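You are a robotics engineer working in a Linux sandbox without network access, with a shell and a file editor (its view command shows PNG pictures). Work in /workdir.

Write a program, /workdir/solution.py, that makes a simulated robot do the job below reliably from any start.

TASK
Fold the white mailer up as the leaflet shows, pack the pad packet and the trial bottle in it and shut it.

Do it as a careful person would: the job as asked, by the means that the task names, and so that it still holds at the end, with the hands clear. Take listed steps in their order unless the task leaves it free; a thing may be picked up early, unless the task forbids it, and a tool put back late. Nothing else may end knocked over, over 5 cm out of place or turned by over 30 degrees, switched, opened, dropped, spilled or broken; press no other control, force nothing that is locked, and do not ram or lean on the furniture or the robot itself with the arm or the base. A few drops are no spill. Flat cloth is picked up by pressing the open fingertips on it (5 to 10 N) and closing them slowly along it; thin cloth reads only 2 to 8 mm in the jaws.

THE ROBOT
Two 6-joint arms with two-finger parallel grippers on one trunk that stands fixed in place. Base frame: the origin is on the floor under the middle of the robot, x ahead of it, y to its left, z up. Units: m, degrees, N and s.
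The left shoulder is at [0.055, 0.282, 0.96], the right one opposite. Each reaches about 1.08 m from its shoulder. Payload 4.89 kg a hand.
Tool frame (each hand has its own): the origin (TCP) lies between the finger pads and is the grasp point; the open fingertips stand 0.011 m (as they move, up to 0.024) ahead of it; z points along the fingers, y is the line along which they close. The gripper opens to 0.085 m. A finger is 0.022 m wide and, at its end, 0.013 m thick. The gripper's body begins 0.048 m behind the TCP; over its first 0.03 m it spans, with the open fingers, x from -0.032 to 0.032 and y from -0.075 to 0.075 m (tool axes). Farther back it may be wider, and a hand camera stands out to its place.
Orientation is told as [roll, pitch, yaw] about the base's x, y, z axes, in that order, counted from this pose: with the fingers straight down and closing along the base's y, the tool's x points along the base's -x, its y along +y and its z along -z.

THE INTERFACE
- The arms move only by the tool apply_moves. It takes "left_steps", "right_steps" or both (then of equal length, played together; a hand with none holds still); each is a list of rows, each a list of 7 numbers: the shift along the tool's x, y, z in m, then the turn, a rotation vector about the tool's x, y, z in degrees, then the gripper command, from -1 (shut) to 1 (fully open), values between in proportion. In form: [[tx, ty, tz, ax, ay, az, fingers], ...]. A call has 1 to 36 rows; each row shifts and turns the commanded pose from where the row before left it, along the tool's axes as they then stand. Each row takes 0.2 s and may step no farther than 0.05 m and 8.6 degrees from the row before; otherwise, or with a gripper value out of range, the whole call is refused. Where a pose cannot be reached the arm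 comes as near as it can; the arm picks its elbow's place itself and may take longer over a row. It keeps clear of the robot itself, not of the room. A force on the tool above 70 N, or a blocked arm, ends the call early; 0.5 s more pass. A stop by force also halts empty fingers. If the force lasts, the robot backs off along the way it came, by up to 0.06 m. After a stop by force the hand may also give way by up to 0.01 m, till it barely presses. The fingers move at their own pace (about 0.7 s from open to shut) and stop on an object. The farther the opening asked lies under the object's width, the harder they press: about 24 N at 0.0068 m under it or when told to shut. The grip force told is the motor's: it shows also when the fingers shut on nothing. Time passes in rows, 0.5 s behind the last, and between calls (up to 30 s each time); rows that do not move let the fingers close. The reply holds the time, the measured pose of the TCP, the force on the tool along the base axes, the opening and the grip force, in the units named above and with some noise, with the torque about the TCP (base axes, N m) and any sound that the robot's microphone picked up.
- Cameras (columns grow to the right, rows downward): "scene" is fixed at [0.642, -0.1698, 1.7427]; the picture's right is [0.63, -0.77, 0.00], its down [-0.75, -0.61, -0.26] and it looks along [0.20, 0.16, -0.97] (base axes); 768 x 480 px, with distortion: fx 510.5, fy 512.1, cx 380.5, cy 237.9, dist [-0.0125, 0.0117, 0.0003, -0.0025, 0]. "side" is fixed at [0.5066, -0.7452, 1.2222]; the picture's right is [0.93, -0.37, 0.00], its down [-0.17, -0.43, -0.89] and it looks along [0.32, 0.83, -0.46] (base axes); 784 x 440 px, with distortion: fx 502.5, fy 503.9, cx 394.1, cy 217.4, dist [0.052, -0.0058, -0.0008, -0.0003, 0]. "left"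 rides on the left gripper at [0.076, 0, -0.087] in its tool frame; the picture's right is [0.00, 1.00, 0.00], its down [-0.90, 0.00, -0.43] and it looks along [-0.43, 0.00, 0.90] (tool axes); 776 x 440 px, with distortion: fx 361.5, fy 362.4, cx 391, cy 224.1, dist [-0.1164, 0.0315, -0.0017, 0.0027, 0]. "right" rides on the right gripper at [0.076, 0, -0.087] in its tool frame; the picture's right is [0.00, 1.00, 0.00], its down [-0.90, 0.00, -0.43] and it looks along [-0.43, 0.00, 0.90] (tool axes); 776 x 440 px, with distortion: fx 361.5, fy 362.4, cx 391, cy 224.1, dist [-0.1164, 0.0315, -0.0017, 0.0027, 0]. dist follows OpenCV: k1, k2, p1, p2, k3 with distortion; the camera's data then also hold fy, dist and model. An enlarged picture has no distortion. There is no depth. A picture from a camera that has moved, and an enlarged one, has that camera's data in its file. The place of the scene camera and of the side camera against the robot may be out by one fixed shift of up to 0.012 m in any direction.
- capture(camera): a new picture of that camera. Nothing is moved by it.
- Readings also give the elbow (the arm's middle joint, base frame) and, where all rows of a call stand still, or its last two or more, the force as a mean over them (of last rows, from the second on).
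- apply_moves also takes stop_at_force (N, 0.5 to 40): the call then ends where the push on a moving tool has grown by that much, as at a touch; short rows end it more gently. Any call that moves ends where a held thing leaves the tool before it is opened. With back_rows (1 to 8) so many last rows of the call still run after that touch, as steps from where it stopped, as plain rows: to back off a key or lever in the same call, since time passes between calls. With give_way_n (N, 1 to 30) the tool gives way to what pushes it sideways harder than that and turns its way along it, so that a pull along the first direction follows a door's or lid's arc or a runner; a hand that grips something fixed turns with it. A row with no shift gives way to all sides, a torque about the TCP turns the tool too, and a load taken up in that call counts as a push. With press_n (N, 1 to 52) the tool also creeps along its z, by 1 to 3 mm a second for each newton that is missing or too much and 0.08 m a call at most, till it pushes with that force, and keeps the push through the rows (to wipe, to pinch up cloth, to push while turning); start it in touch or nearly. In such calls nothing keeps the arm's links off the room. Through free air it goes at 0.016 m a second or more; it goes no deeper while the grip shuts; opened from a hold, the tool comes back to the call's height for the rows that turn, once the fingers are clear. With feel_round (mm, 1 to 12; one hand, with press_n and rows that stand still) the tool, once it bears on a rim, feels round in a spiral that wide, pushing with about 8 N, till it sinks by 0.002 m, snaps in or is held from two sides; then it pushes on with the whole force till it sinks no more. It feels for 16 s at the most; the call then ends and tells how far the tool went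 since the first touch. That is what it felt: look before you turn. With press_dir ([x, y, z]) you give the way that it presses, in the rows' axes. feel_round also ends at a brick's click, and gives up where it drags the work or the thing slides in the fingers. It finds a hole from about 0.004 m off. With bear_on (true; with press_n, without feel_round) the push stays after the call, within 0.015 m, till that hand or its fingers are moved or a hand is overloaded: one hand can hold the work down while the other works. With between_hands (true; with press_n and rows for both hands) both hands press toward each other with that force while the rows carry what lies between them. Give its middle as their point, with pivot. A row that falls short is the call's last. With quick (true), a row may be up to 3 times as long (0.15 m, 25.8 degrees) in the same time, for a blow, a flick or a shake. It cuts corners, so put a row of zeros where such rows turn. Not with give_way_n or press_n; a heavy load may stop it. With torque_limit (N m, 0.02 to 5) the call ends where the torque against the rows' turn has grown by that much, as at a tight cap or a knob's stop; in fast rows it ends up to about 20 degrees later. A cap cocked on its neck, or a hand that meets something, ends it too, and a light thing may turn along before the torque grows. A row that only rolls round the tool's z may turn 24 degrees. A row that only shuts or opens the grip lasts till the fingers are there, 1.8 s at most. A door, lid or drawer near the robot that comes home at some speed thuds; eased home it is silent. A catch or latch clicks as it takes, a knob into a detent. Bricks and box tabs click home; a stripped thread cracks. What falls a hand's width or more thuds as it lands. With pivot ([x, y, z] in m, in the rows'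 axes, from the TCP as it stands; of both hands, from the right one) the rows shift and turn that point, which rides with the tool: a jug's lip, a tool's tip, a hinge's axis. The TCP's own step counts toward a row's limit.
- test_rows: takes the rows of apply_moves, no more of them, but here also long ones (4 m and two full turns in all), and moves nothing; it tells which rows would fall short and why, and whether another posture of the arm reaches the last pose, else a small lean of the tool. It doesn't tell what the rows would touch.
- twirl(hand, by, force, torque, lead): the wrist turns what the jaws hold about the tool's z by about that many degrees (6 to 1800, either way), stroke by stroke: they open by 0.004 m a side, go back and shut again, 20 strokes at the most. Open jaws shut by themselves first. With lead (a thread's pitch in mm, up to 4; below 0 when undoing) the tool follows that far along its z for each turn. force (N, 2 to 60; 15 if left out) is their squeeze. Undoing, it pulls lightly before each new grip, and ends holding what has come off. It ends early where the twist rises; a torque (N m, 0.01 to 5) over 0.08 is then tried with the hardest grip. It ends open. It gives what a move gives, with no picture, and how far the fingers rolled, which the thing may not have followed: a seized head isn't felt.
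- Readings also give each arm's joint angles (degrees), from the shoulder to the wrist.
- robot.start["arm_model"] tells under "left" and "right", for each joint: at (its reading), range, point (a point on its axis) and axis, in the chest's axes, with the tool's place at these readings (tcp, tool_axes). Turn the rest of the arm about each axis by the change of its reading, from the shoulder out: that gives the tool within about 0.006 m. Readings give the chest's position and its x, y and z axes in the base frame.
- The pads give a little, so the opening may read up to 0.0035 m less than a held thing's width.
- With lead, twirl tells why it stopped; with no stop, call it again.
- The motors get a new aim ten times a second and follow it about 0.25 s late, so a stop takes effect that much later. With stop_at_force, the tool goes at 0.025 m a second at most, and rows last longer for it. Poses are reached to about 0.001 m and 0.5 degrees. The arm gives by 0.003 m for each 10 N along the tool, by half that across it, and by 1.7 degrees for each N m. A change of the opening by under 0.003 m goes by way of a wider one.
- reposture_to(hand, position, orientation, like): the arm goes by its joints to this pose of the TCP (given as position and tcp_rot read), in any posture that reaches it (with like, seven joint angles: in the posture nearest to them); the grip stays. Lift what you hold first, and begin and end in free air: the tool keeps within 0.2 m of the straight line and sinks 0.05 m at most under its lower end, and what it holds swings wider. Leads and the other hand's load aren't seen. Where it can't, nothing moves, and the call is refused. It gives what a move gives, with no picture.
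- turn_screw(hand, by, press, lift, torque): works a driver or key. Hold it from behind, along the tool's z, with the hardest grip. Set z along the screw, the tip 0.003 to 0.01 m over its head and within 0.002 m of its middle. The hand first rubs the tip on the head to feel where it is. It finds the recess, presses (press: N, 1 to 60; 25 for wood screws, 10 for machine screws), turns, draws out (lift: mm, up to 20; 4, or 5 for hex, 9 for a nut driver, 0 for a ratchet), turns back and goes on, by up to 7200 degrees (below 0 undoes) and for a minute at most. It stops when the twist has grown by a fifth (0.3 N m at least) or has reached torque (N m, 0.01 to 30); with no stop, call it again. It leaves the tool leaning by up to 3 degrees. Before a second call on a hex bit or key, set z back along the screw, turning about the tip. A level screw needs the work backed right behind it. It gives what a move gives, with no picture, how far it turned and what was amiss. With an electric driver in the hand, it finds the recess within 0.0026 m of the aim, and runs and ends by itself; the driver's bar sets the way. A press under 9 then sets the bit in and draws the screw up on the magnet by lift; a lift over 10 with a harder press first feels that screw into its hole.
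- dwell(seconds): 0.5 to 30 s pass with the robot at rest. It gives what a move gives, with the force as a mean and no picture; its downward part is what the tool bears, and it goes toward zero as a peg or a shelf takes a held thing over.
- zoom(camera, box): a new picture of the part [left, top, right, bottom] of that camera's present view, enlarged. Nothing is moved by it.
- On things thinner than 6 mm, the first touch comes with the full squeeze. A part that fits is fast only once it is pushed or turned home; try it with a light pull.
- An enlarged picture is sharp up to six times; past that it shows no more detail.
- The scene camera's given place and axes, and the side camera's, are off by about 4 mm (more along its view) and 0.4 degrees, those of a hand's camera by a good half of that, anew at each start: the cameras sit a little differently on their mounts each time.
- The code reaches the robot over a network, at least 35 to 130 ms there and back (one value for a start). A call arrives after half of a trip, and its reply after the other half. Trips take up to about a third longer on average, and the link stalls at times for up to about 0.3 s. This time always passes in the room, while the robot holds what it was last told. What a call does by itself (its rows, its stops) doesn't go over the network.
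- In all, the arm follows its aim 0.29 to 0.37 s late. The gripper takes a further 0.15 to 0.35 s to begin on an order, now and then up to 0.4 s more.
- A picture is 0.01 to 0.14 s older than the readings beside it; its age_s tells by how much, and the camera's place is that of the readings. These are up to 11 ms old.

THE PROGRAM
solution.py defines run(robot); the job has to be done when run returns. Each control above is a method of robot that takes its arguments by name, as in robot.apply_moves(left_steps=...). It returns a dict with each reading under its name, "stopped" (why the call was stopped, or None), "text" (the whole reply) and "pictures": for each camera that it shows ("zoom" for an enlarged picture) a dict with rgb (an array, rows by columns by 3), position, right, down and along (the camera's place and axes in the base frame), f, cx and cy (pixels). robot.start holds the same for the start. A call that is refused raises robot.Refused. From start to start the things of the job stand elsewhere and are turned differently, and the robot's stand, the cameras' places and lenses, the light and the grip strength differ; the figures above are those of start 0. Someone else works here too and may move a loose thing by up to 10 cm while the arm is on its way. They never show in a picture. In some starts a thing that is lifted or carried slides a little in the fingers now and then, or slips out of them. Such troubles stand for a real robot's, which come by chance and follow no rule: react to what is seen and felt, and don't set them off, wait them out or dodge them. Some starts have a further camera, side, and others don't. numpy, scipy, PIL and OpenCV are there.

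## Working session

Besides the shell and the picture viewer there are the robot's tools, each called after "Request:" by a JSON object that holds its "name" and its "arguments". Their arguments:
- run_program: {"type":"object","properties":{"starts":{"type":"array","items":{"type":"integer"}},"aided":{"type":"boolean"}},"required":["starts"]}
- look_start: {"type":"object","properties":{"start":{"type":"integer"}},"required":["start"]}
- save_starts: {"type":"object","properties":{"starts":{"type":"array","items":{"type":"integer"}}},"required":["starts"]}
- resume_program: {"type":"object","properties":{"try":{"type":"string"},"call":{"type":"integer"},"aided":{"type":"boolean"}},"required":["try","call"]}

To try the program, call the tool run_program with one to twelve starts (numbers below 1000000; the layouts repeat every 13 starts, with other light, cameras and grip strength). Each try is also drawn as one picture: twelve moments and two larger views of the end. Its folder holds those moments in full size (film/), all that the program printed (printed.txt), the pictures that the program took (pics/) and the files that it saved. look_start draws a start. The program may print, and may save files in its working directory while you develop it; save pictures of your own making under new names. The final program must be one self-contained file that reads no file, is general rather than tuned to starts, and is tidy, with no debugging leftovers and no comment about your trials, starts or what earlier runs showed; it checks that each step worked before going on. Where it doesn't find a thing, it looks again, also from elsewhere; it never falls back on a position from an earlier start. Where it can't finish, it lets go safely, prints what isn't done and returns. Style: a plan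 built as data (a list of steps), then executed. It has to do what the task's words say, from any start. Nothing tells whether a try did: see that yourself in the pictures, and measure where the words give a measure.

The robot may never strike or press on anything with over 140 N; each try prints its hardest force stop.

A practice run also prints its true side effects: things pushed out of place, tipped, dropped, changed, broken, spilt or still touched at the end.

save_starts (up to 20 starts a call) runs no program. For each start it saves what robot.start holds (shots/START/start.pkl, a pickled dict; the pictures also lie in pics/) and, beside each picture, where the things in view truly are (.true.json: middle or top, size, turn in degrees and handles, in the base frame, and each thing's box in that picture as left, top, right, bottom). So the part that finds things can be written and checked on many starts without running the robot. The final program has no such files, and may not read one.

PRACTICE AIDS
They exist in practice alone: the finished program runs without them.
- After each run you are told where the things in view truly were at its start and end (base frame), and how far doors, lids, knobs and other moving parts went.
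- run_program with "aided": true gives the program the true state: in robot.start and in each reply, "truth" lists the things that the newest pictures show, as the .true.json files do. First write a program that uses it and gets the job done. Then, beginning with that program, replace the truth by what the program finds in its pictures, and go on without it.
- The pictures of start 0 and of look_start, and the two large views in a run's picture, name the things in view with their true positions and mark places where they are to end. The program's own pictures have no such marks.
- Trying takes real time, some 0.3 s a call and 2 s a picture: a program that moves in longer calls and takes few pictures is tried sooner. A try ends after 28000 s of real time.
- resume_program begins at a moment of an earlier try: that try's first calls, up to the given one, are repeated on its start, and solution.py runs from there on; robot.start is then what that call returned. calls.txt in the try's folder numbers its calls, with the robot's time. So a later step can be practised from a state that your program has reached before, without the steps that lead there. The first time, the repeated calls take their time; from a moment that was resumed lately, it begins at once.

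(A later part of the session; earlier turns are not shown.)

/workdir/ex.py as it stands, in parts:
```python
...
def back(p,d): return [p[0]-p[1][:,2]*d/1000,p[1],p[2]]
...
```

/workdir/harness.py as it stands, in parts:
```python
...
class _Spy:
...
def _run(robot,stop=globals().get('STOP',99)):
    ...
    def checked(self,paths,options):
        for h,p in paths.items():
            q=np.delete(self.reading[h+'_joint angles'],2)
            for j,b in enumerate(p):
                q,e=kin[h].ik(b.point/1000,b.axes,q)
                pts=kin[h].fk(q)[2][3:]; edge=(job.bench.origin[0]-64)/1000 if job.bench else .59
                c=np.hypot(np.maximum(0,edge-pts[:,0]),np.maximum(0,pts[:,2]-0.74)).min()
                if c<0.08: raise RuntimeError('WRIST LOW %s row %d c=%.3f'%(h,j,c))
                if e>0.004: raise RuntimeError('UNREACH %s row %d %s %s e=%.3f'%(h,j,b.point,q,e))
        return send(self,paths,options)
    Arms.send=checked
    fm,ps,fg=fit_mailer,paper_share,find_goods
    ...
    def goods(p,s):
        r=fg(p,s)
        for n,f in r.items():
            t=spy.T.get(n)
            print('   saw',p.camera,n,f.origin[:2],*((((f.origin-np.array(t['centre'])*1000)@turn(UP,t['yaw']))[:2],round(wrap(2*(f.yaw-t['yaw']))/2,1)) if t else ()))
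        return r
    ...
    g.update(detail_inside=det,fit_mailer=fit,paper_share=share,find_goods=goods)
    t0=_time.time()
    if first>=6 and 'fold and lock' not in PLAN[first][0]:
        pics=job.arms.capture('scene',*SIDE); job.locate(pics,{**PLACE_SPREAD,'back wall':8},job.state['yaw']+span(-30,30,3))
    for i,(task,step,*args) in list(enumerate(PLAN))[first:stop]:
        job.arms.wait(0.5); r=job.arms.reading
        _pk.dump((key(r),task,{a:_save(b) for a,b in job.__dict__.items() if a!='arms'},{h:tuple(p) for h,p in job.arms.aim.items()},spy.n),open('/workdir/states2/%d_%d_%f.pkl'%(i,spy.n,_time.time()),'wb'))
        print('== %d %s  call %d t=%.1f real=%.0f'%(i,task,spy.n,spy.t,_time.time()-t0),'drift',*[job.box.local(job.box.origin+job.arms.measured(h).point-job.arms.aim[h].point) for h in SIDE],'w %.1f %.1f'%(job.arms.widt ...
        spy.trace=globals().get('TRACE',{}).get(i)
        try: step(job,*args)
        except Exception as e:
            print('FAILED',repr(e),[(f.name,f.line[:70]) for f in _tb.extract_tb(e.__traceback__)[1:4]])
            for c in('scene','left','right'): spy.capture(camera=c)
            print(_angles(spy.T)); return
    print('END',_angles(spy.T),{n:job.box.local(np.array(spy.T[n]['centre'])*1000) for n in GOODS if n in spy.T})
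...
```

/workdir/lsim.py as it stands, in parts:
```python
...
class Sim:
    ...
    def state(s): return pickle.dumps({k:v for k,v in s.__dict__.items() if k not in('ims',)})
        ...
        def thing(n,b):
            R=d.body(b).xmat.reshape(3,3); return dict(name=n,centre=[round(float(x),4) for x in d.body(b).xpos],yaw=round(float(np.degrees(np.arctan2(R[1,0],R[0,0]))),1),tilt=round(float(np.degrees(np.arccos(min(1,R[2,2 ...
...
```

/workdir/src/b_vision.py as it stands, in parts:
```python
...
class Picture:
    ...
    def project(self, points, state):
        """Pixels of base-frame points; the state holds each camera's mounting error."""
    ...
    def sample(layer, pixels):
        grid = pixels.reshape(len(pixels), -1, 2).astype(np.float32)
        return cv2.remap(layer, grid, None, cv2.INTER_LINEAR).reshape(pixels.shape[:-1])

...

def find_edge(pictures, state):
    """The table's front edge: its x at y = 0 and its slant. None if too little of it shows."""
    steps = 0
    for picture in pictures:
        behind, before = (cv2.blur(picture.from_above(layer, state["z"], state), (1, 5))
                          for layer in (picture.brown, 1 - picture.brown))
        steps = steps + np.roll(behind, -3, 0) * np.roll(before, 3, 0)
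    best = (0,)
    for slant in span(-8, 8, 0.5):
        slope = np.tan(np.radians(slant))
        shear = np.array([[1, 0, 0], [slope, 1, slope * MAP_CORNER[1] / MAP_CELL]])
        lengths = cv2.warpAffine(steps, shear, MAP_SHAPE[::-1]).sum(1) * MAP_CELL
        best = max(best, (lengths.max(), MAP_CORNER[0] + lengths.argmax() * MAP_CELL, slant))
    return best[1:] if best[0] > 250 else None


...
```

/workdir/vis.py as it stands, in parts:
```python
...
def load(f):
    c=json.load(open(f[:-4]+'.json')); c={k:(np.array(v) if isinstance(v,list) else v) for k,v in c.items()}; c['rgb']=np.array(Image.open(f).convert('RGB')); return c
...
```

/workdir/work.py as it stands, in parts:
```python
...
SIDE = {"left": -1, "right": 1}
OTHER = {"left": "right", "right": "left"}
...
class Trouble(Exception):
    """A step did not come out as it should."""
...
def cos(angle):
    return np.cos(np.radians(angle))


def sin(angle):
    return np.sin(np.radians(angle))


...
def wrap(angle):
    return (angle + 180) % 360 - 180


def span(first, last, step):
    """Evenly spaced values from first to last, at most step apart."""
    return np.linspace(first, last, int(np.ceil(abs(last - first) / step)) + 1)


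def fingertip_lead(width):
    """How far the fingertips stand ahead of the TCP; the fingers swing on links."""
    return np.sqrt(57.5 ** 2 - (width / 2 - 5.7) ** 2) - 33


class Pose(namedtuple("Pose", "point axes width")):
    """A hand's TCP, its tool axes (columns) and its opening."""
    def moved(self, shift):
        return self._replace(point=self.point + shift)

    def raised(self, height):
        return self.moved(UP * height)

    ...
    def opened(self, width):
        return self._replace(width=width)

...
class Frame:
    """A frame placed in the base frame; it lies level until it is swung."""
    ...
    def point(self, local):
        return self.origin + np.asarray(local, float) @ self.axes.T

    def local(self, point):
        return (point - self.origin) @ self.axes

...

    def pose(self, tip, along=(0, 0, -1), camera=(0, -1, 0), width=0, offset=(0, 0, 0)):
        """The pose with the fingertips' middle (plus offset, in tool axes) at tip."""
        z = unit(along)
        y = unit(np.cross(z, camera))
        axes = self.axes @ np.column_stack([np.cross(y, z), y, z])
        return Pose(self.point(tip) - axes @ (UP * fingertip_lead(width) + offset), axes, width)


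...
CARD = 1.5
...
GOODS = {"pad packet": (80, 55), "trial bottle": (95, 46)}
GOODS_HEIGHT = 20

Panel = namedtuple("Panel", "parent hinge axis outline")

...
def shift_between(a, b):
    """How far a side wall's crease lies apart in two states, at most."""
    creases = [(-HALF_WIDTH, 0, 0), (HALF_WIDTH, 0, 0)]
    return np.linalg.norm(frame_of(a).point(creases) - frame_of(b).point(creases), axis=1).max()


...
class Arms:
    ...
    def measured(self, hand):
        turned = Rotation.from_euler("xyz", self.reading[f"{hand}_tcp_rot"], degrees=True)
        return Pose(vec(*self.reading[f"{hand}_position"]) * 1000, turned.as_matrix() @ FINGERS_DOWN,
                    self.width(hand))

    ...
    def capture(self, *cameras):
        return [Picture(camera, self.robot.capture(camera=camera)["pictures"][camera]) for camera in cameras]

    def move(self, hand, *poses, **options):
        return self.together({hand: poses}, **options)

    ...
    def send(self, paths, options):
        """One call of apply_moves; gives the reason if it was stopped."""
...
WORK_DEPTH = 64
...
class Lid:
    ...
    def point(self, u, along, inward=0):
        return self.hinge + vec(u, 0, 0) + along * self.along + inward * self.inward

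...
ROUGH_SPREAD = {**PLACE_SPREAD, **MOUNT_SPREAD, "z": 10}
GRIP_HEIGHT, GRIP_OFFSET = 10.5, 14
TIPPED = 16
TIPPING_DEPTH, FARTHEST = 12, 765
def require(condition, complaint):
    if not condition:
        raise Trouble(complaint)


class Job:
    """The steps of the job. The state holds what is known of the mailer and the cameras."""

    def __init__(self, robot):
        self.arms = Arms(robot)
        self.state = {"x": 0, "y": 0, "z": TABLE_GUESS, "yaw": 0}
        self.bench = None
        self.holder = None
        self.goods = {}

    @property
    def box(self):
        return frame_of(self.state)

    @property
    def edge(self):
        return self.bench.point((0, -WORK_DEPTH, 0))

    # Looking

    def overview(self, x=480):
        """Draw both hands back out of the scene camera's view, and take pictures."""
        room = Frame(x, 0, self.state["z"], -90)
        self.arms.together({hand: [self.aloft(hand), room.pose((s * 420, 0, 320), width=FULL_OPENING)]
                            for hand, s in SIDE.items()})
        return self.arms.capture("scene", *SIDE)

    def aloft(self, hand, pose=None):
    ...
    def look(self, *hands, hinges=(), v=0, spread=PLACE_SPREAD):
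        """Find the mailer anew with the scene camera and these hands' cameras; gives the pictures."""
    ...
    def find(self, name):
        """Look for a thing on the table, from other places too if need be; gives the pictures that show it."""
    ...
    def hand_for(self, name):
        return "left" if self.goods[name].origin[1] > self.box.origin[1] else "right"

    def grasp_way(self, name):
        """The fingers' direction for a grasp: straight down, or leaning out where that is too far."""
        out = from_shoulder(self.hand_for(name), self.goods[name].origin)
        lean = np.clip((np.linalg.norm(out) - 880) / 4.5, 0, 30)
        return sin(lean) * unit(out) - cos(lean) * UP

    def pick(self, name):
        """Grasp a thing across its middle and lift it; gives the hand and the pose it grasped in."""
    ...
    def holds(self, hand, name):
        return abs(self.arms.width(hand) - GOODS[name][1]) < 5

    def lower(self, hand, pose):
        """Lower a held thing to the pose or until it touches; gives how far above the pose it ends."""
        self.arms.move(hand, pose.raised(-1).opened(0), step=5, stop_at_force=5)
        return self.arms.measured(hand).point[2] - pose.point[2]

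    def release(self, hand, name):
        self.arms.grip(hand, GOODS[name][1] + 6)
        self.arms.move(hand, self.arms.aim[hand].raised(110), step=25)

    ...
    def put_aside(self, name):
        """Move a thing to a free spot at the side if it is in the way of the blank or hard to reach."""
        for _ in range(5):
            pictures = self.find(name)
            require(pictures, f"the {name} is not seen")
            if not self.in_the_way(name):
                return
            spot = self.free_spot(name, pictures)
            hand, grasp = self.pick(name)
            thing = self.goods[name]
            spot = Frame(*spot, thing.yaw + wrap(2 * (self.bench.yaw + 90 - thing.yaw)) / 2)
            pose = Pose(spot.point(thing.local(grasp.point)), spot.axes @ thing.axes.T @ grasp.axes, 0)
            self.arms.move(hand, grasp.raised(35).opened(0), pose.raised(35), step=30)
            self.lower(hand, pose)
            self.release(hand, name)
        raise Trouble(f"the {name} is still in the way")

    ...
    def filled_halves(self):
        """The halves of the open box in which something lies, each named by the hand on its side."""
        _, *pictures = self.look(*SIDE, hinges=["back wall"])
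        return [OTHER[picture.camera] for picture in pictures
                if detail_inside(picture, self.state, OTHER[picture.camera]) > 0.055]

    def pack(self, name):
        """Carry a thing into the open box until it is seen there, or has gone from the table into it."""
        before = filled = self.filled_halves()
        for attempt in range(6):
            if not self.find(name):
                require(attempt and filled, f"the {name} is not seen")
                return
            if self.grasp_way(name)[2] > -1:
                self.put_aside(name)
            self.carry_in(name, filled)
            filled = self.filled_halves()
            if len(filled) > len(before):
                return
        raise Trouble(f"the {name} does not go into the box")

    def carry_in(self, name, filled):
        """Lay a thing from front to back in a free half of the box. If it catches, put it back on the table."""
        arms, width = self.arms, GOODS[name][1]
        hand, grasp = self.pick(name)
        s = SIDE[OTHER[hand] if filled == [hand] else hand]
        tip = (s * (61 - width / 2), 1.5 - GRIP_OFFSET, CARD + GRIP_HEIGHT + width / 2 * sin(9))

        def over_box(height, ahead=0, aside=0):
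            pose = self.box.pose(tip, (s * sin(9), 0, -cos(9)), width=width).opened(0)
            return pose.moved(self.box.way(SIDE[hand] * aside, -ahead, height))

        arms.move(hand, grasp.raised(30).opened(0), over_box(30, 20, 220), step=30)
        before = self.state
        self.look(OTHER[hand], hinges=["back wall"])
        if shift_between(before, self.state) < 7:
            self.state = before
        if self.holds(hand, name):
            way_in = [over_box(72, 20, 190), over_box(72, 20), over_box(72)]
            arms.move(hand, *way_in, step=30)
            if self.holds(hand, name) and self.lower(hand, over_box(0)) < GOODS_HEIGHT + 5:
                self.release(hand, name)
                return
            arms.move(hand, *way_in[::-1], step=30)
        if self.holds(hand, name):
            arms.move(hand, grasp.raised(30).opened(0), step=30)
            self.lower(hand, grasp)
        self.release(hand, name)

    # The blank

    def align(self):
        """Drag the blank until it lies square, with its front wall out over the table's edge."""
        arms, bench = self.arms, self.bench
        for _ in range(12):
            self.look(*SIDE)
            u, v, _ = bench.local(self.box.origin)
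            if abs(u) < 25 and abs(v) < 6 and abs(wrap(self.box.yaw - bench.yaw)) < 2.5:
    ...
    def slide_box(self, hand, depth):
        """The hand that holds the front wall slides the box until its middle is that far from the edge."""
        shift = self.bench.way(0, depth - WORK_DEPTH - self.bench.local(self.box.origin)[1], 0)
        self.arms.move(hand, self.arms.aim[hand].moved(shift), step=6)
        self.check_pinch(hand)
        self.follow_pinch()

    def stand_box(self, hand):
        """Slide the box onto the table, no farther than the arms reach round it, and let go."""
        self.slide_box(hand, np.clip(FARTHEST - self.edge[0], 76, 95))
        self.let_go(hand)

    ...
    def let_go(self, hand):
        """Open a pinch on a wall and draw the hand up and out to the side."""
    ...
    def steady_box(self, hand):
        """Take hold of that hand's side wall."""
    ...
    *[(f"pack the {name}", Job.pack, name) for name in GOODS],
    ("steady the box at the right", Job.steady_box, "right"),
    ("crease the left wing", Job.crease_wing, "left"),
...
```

View /workdir/tmp/m.png

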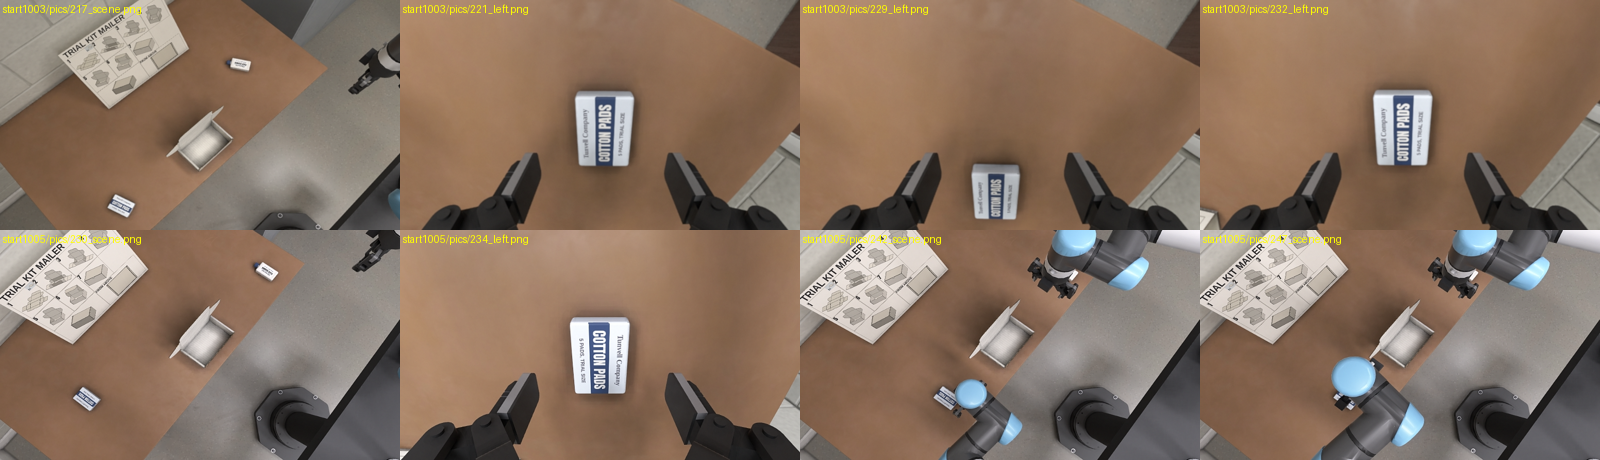

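```bash
cd /workdir; python3 - <<'E'
p='src/b_vision.py'; s=open(p).read()
s=s.replace('''def find_edge(pictures, state):''','''def held_ends(picture, state, pose):
    """How far a held thing stands out from the fingers' middle, toward the hand's camera and away from it."""
    distances, ends = span(10, 80, 0.5), []
    for way, height in ((1, 3), (-1, GOODS_HEIGHT - 3)):
        depth = fingertip_lead(pose.width) + GRIP_HEIGHT - height
        line = pose.point + np.array([(way * distance, 0, depth) for distance in distances]) @ pose.axes.T
        ends.append(distances[np.argmax(picture.sample(picture.brown, picture.project(line, state)) > 0.5)])
    return ends


def find_edge(pictures, state):''')
open(p,'w').write(s)
p='src/a_base.py'; s=open(p).read()
s=s.replace("GOODS_HEIGHT = 20\n","GOODS_HEIGHT = 20\nGRIP_HEIGHT, GRIP_OFFSET = 10.5, 14\n")
s=s.replace('''    def pose(self, tip,''','''    def carried(self, pose, place):
        """Where a pose comes to lie when this frame is taken to another place."""
        return Pose(place.point(self.local(pose.point)), place.axes @ self.axes.T @ pose.axes, pose.width)

    def pose(self, tip,''')
open(p,'w').write(s)
p='src/f_job.py'; s=open(p).read()
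s=s.replace("GRIP_HEIGHT, GRIP_OFFSET = 10.5, 14\n","")
s=s.replace('''            pose = Pose(spot.point(thing.local(grasp.point)), spot.axes @ thing.axes.T @ grasp.axes, 0)
''','''            pose = thing.carried(grasp, spot).opened(0)
''')
a=s.index("    def pack(self, name):"); b=s.index("    # The blank")
s=s[:a]+'''    def pack(self, name):
        """Carry a thing into the open box until it is seen there, or has gone from the table into it."""
        before = filled = self.filled_halves()
        laid = False
        for attempt in range(6):
            seen = self.find(name)
            if laid and not seen:
                return
            if not seen or np.linalg.norm(self.goods[name].origin - self.box.origin) < 210:
                if not self.clear_from_box(name):
                    require(attempt and filled, f"the {name} is not seen")
                    return
            elif self.grasp_way(name)[2] > -1:
                self.put_aside(name)
            laid = self.carry_in(name, filled)
            filled = self.filled_halves()
            if len(filled) > len(before):
                return
        raise Trouble(f"the {name} does not go into the box")

    def clear_from_box(self, name):
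        """Draw the box away from a thing that may lie close by it, put the thing aside and bring the box
        back. Tell whether the thing was there."""
        hand = OTHER[self.hand_for(name)]
        self.shift_box(hand, SIDE[hand] * 110)
        seen = self.find(name)
        if seen:
            self.put_aside(name)
        self.shift_box(hand, 0)
        return bool(seen)

    def carry_in(self, name, filled):
        """Lay a thing from front to back in a free half of the box, and tell whether that went well.
        If it has slid in the fingers or catches, put it back on the table."""
        arms, width = self.arms, GOODS[name][1]
        hand, grasp = self.pick(name)
        s, slide = SIDE[OTHER[hand] if filled == [hand] else hand], 0

        def over_box(height, ahead=0, aside=0):
            tip = (s * (61 - width / 2), 1.5 - GRIP_OFFSET + slide, CARD + GRIP_HEIGHT + width / 2 * sin(9))
            pose = self.box.pose(tip, (s * sin(9), 0, -cos(9)), width=width).opened(0)
            return pose.moved(self.box.way(SIDE[hand] * aside, -ahead, height))

        arms.move(hand, grasp.raised(30).opened(0), over_box(30, 20, 220), step=30)
        before = self.state
        self.look(OTHER[hand], hinges=["back wall"])
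        if shift_between(before, self.state) < 7:
            self.state = before
        slide = self.slide_in_hand(hand, name)
        if slide is not None:
            way_in = [over_box(76, 20, 190), over_box(76, 20), over_box(76)]
            arms.move(hand, *way_in, step=30)
            if self.holds(hand, name) and self.lower(hand, over_box(0)) < GOODS_HEIGHT + 5:
                self.release(hand, name)
                return True
            arms.move(hand, *way_in[::-1], step=30)
        if self.holds(hand, name):
            arms.move(hand, grasp.raised(45).opened(0), step=30)
            self.lower(hand, grasp)
        self.release(hand, name)
        return False

    def slide_in_hand(self, hand, name):
        """How far a held thing sits off its place toward the hand's camera; None if far off, tilted or lost."""
        near, far = held_ends(*self.arms.capture(hand), self.state, self.arms.measured(hand))
        slide = near + GRIP_OFFSET - GOODS[name][0] / 2
        if self.holds(hand, name) and abs(slide) < 8 and abs(near + far - GOODS[name][0]) < 9:
            return slide if abs(slide) > 2.5 else 0
        return None

    def shift_box(self, hand, u):
        """Slide the open box by a side wall until it stands square, that far along the table's edge."""
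        self.steady_box(hand)
        place = Frame(*self.bench.point((u, self.standing_depth - WORK_DEPTH, 0)), self.bench.yaw)
        self.arms.move(hand, self.box.carried(self.arms.aim[hand], place), step=10, bend=3)
        self.state.update({"x": place.origin[0], "y": place.origin[1], "yaw": place.yaw})
        self.let_go(hand)

    def centre_box(self):
        """Bring the box back if it no longer stands square and within reach of both hands."""
        for _ in range(3):
            self.look(*SIDE, hinges=["back wall"])
            u, v, _ = self.bench.local(self.box.origin)
            if (abs(u) < 35 and abs(v + WORK_DEPTH - self.standing_depth) < 15
                    and abs(wrap(self.box.yaw - self.bench.yaw)) < 7):
                return
            self.shift_box("left" if u < 0 else "right", 0)
        raise Trouble("the box does not come to stand square")

'''+s[b:]
s=s.replace('''        """Slide the box onto the table, no farther than the arms reach round it, and let go."""
        self.slide_box(hand, np.clip(FARTHEST - self.edge[0], 76, 95))
''','''        self.slide_box(hand, self.standing_depth)
''')
s=s.replace('''    # Looking
''','''    @property
    def standing_depth(self):
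        """How far from the edge the box is to stand: well on the table, and where the arms reach round it."""
        return np.clip(FARTHEST - self.edge[0], 76, 95)

    # Looking
''')
open(p,'w').write(s)
p='src/g_plan.py'; s=open(p).read()
s=s.replace('''    ("steady the box at the right"''','''    ("stand the box square", Job.centre_box),
    ("steady the box at the right"''')
open(p,'w').write(s)

p='harness.py'; s=open(p).read()
s=s.replace('''        return send(self,paths,options)
''','''        if drop and name_[0].startswith('pack') and len(paths)==1:
            (h,p),=paths.items(); L=[job.box.local(b.point) for b in p]
            J=[j for j,l in enumerate(L) if abs(l[0])<drop[0] and l[2]>95 and p[j].width==0]
            if J and J[0]>0 and self.width(h)>30 and drop[1] in name_[0]:
                j=J[0]; k=(abs(L[j-1][0])-drop[0])/(abs(L[j-1][0])-abs(L[j][0])); at=p[j]._replace(point=p[j-1].point+k*(p[j].point-p[j-1].point))
                print('   DROP',drop); drop.clear()
                send(self,{h:p[:j]+[at]},{}); send(self,{h:[at.opened(70)]*4},{}); return send(self,{h:p[j:]},options)
        return send(self,paths,options)
    drop=list(g.get('DROPS',{}).get(round(robot.start['left_position'][0]*1e4)%len(g.get('DROPS',[0])),())); name_=['']
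    he=held_ends
    def ends(p,s,pose):
        r=he(p,s,pose); print('   ends',r,*[(n,((np.array(spy.T[n]['centre'])*1000-pose.point)@pose.axes),spy.T[n].get('tilt'),round(wrap(spy.T[n]['yaw']-job.box.yaw))) for n in GOODS if n in name_[0] and n in spy.T]); return r
    g['held_ends']=ends
''')
s=s.replace("        spy.trace=globals()","        name_[0]=task; spy.trace=globals()")
open(p,'w').write(s)
E
cat > mk.sh <<'E'
#!/bin/sh
# mk.sh final | dev [stop] [trace dict] [extra python line]
cd /workdir; cat src/*.py > work.py; cp work.py solution.py
if [ "$1" = dev ]; then echo "STOP=${2:-99}" >> solution.py; echo "TRACE={$3}" >> solution.py; echo "$4" >> solution.py; cat harness.py >> solution.py; fi
python3 -m pyflakes work.py 2>/dev/null; python3 -c "import solution"
E
python3 - <<'E'
import pickle
for i in (1007,228,216,233,245,250,252,212,207,208): print(i,i%13,round(pickle.load(open(f'/workdir/shots/{i}/start.pkl','rb'))['left_position'][0]*1e4))
E
```

```text
1007 6 6798
228 7 6923
216 8 4276
233 12 6163
245 11 6663
250 3 6929
252 5 5449
212 4 5324
207 12 5980
208 0 6589
```

```bash
cd /workdir; sed -i "s/round(robot.start\['left_position'\]\[0\]\*1e4)%len(g.get('DROPS',\[0\]))/round(robot.start['left_position'][0]*1e4)/" harness.py; rm -f fits/*; ./mk.sh dev 99 "" "DROPS={4276:(150,'packet'),6163:(125,'bottle'),6663:(100,'packet'),6929:(72,'bottle'),5449:(72,'packet'),5324:(97,'bottle')}"; grep -n DROPS solution.py | cut -c1-150
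```

```text
1533:DROPS={4276:(150,'packet'),6163:(125,'bottle'),6663:(100,'packet'),6929:(72,'bottle'),5449:(72,'packet'),5324:(97,'bottle')}
1598:    drop=list(g.get('DROPS',{}).get(round(robot.start['left_position'][0]*1e4),())); name_=['']
```

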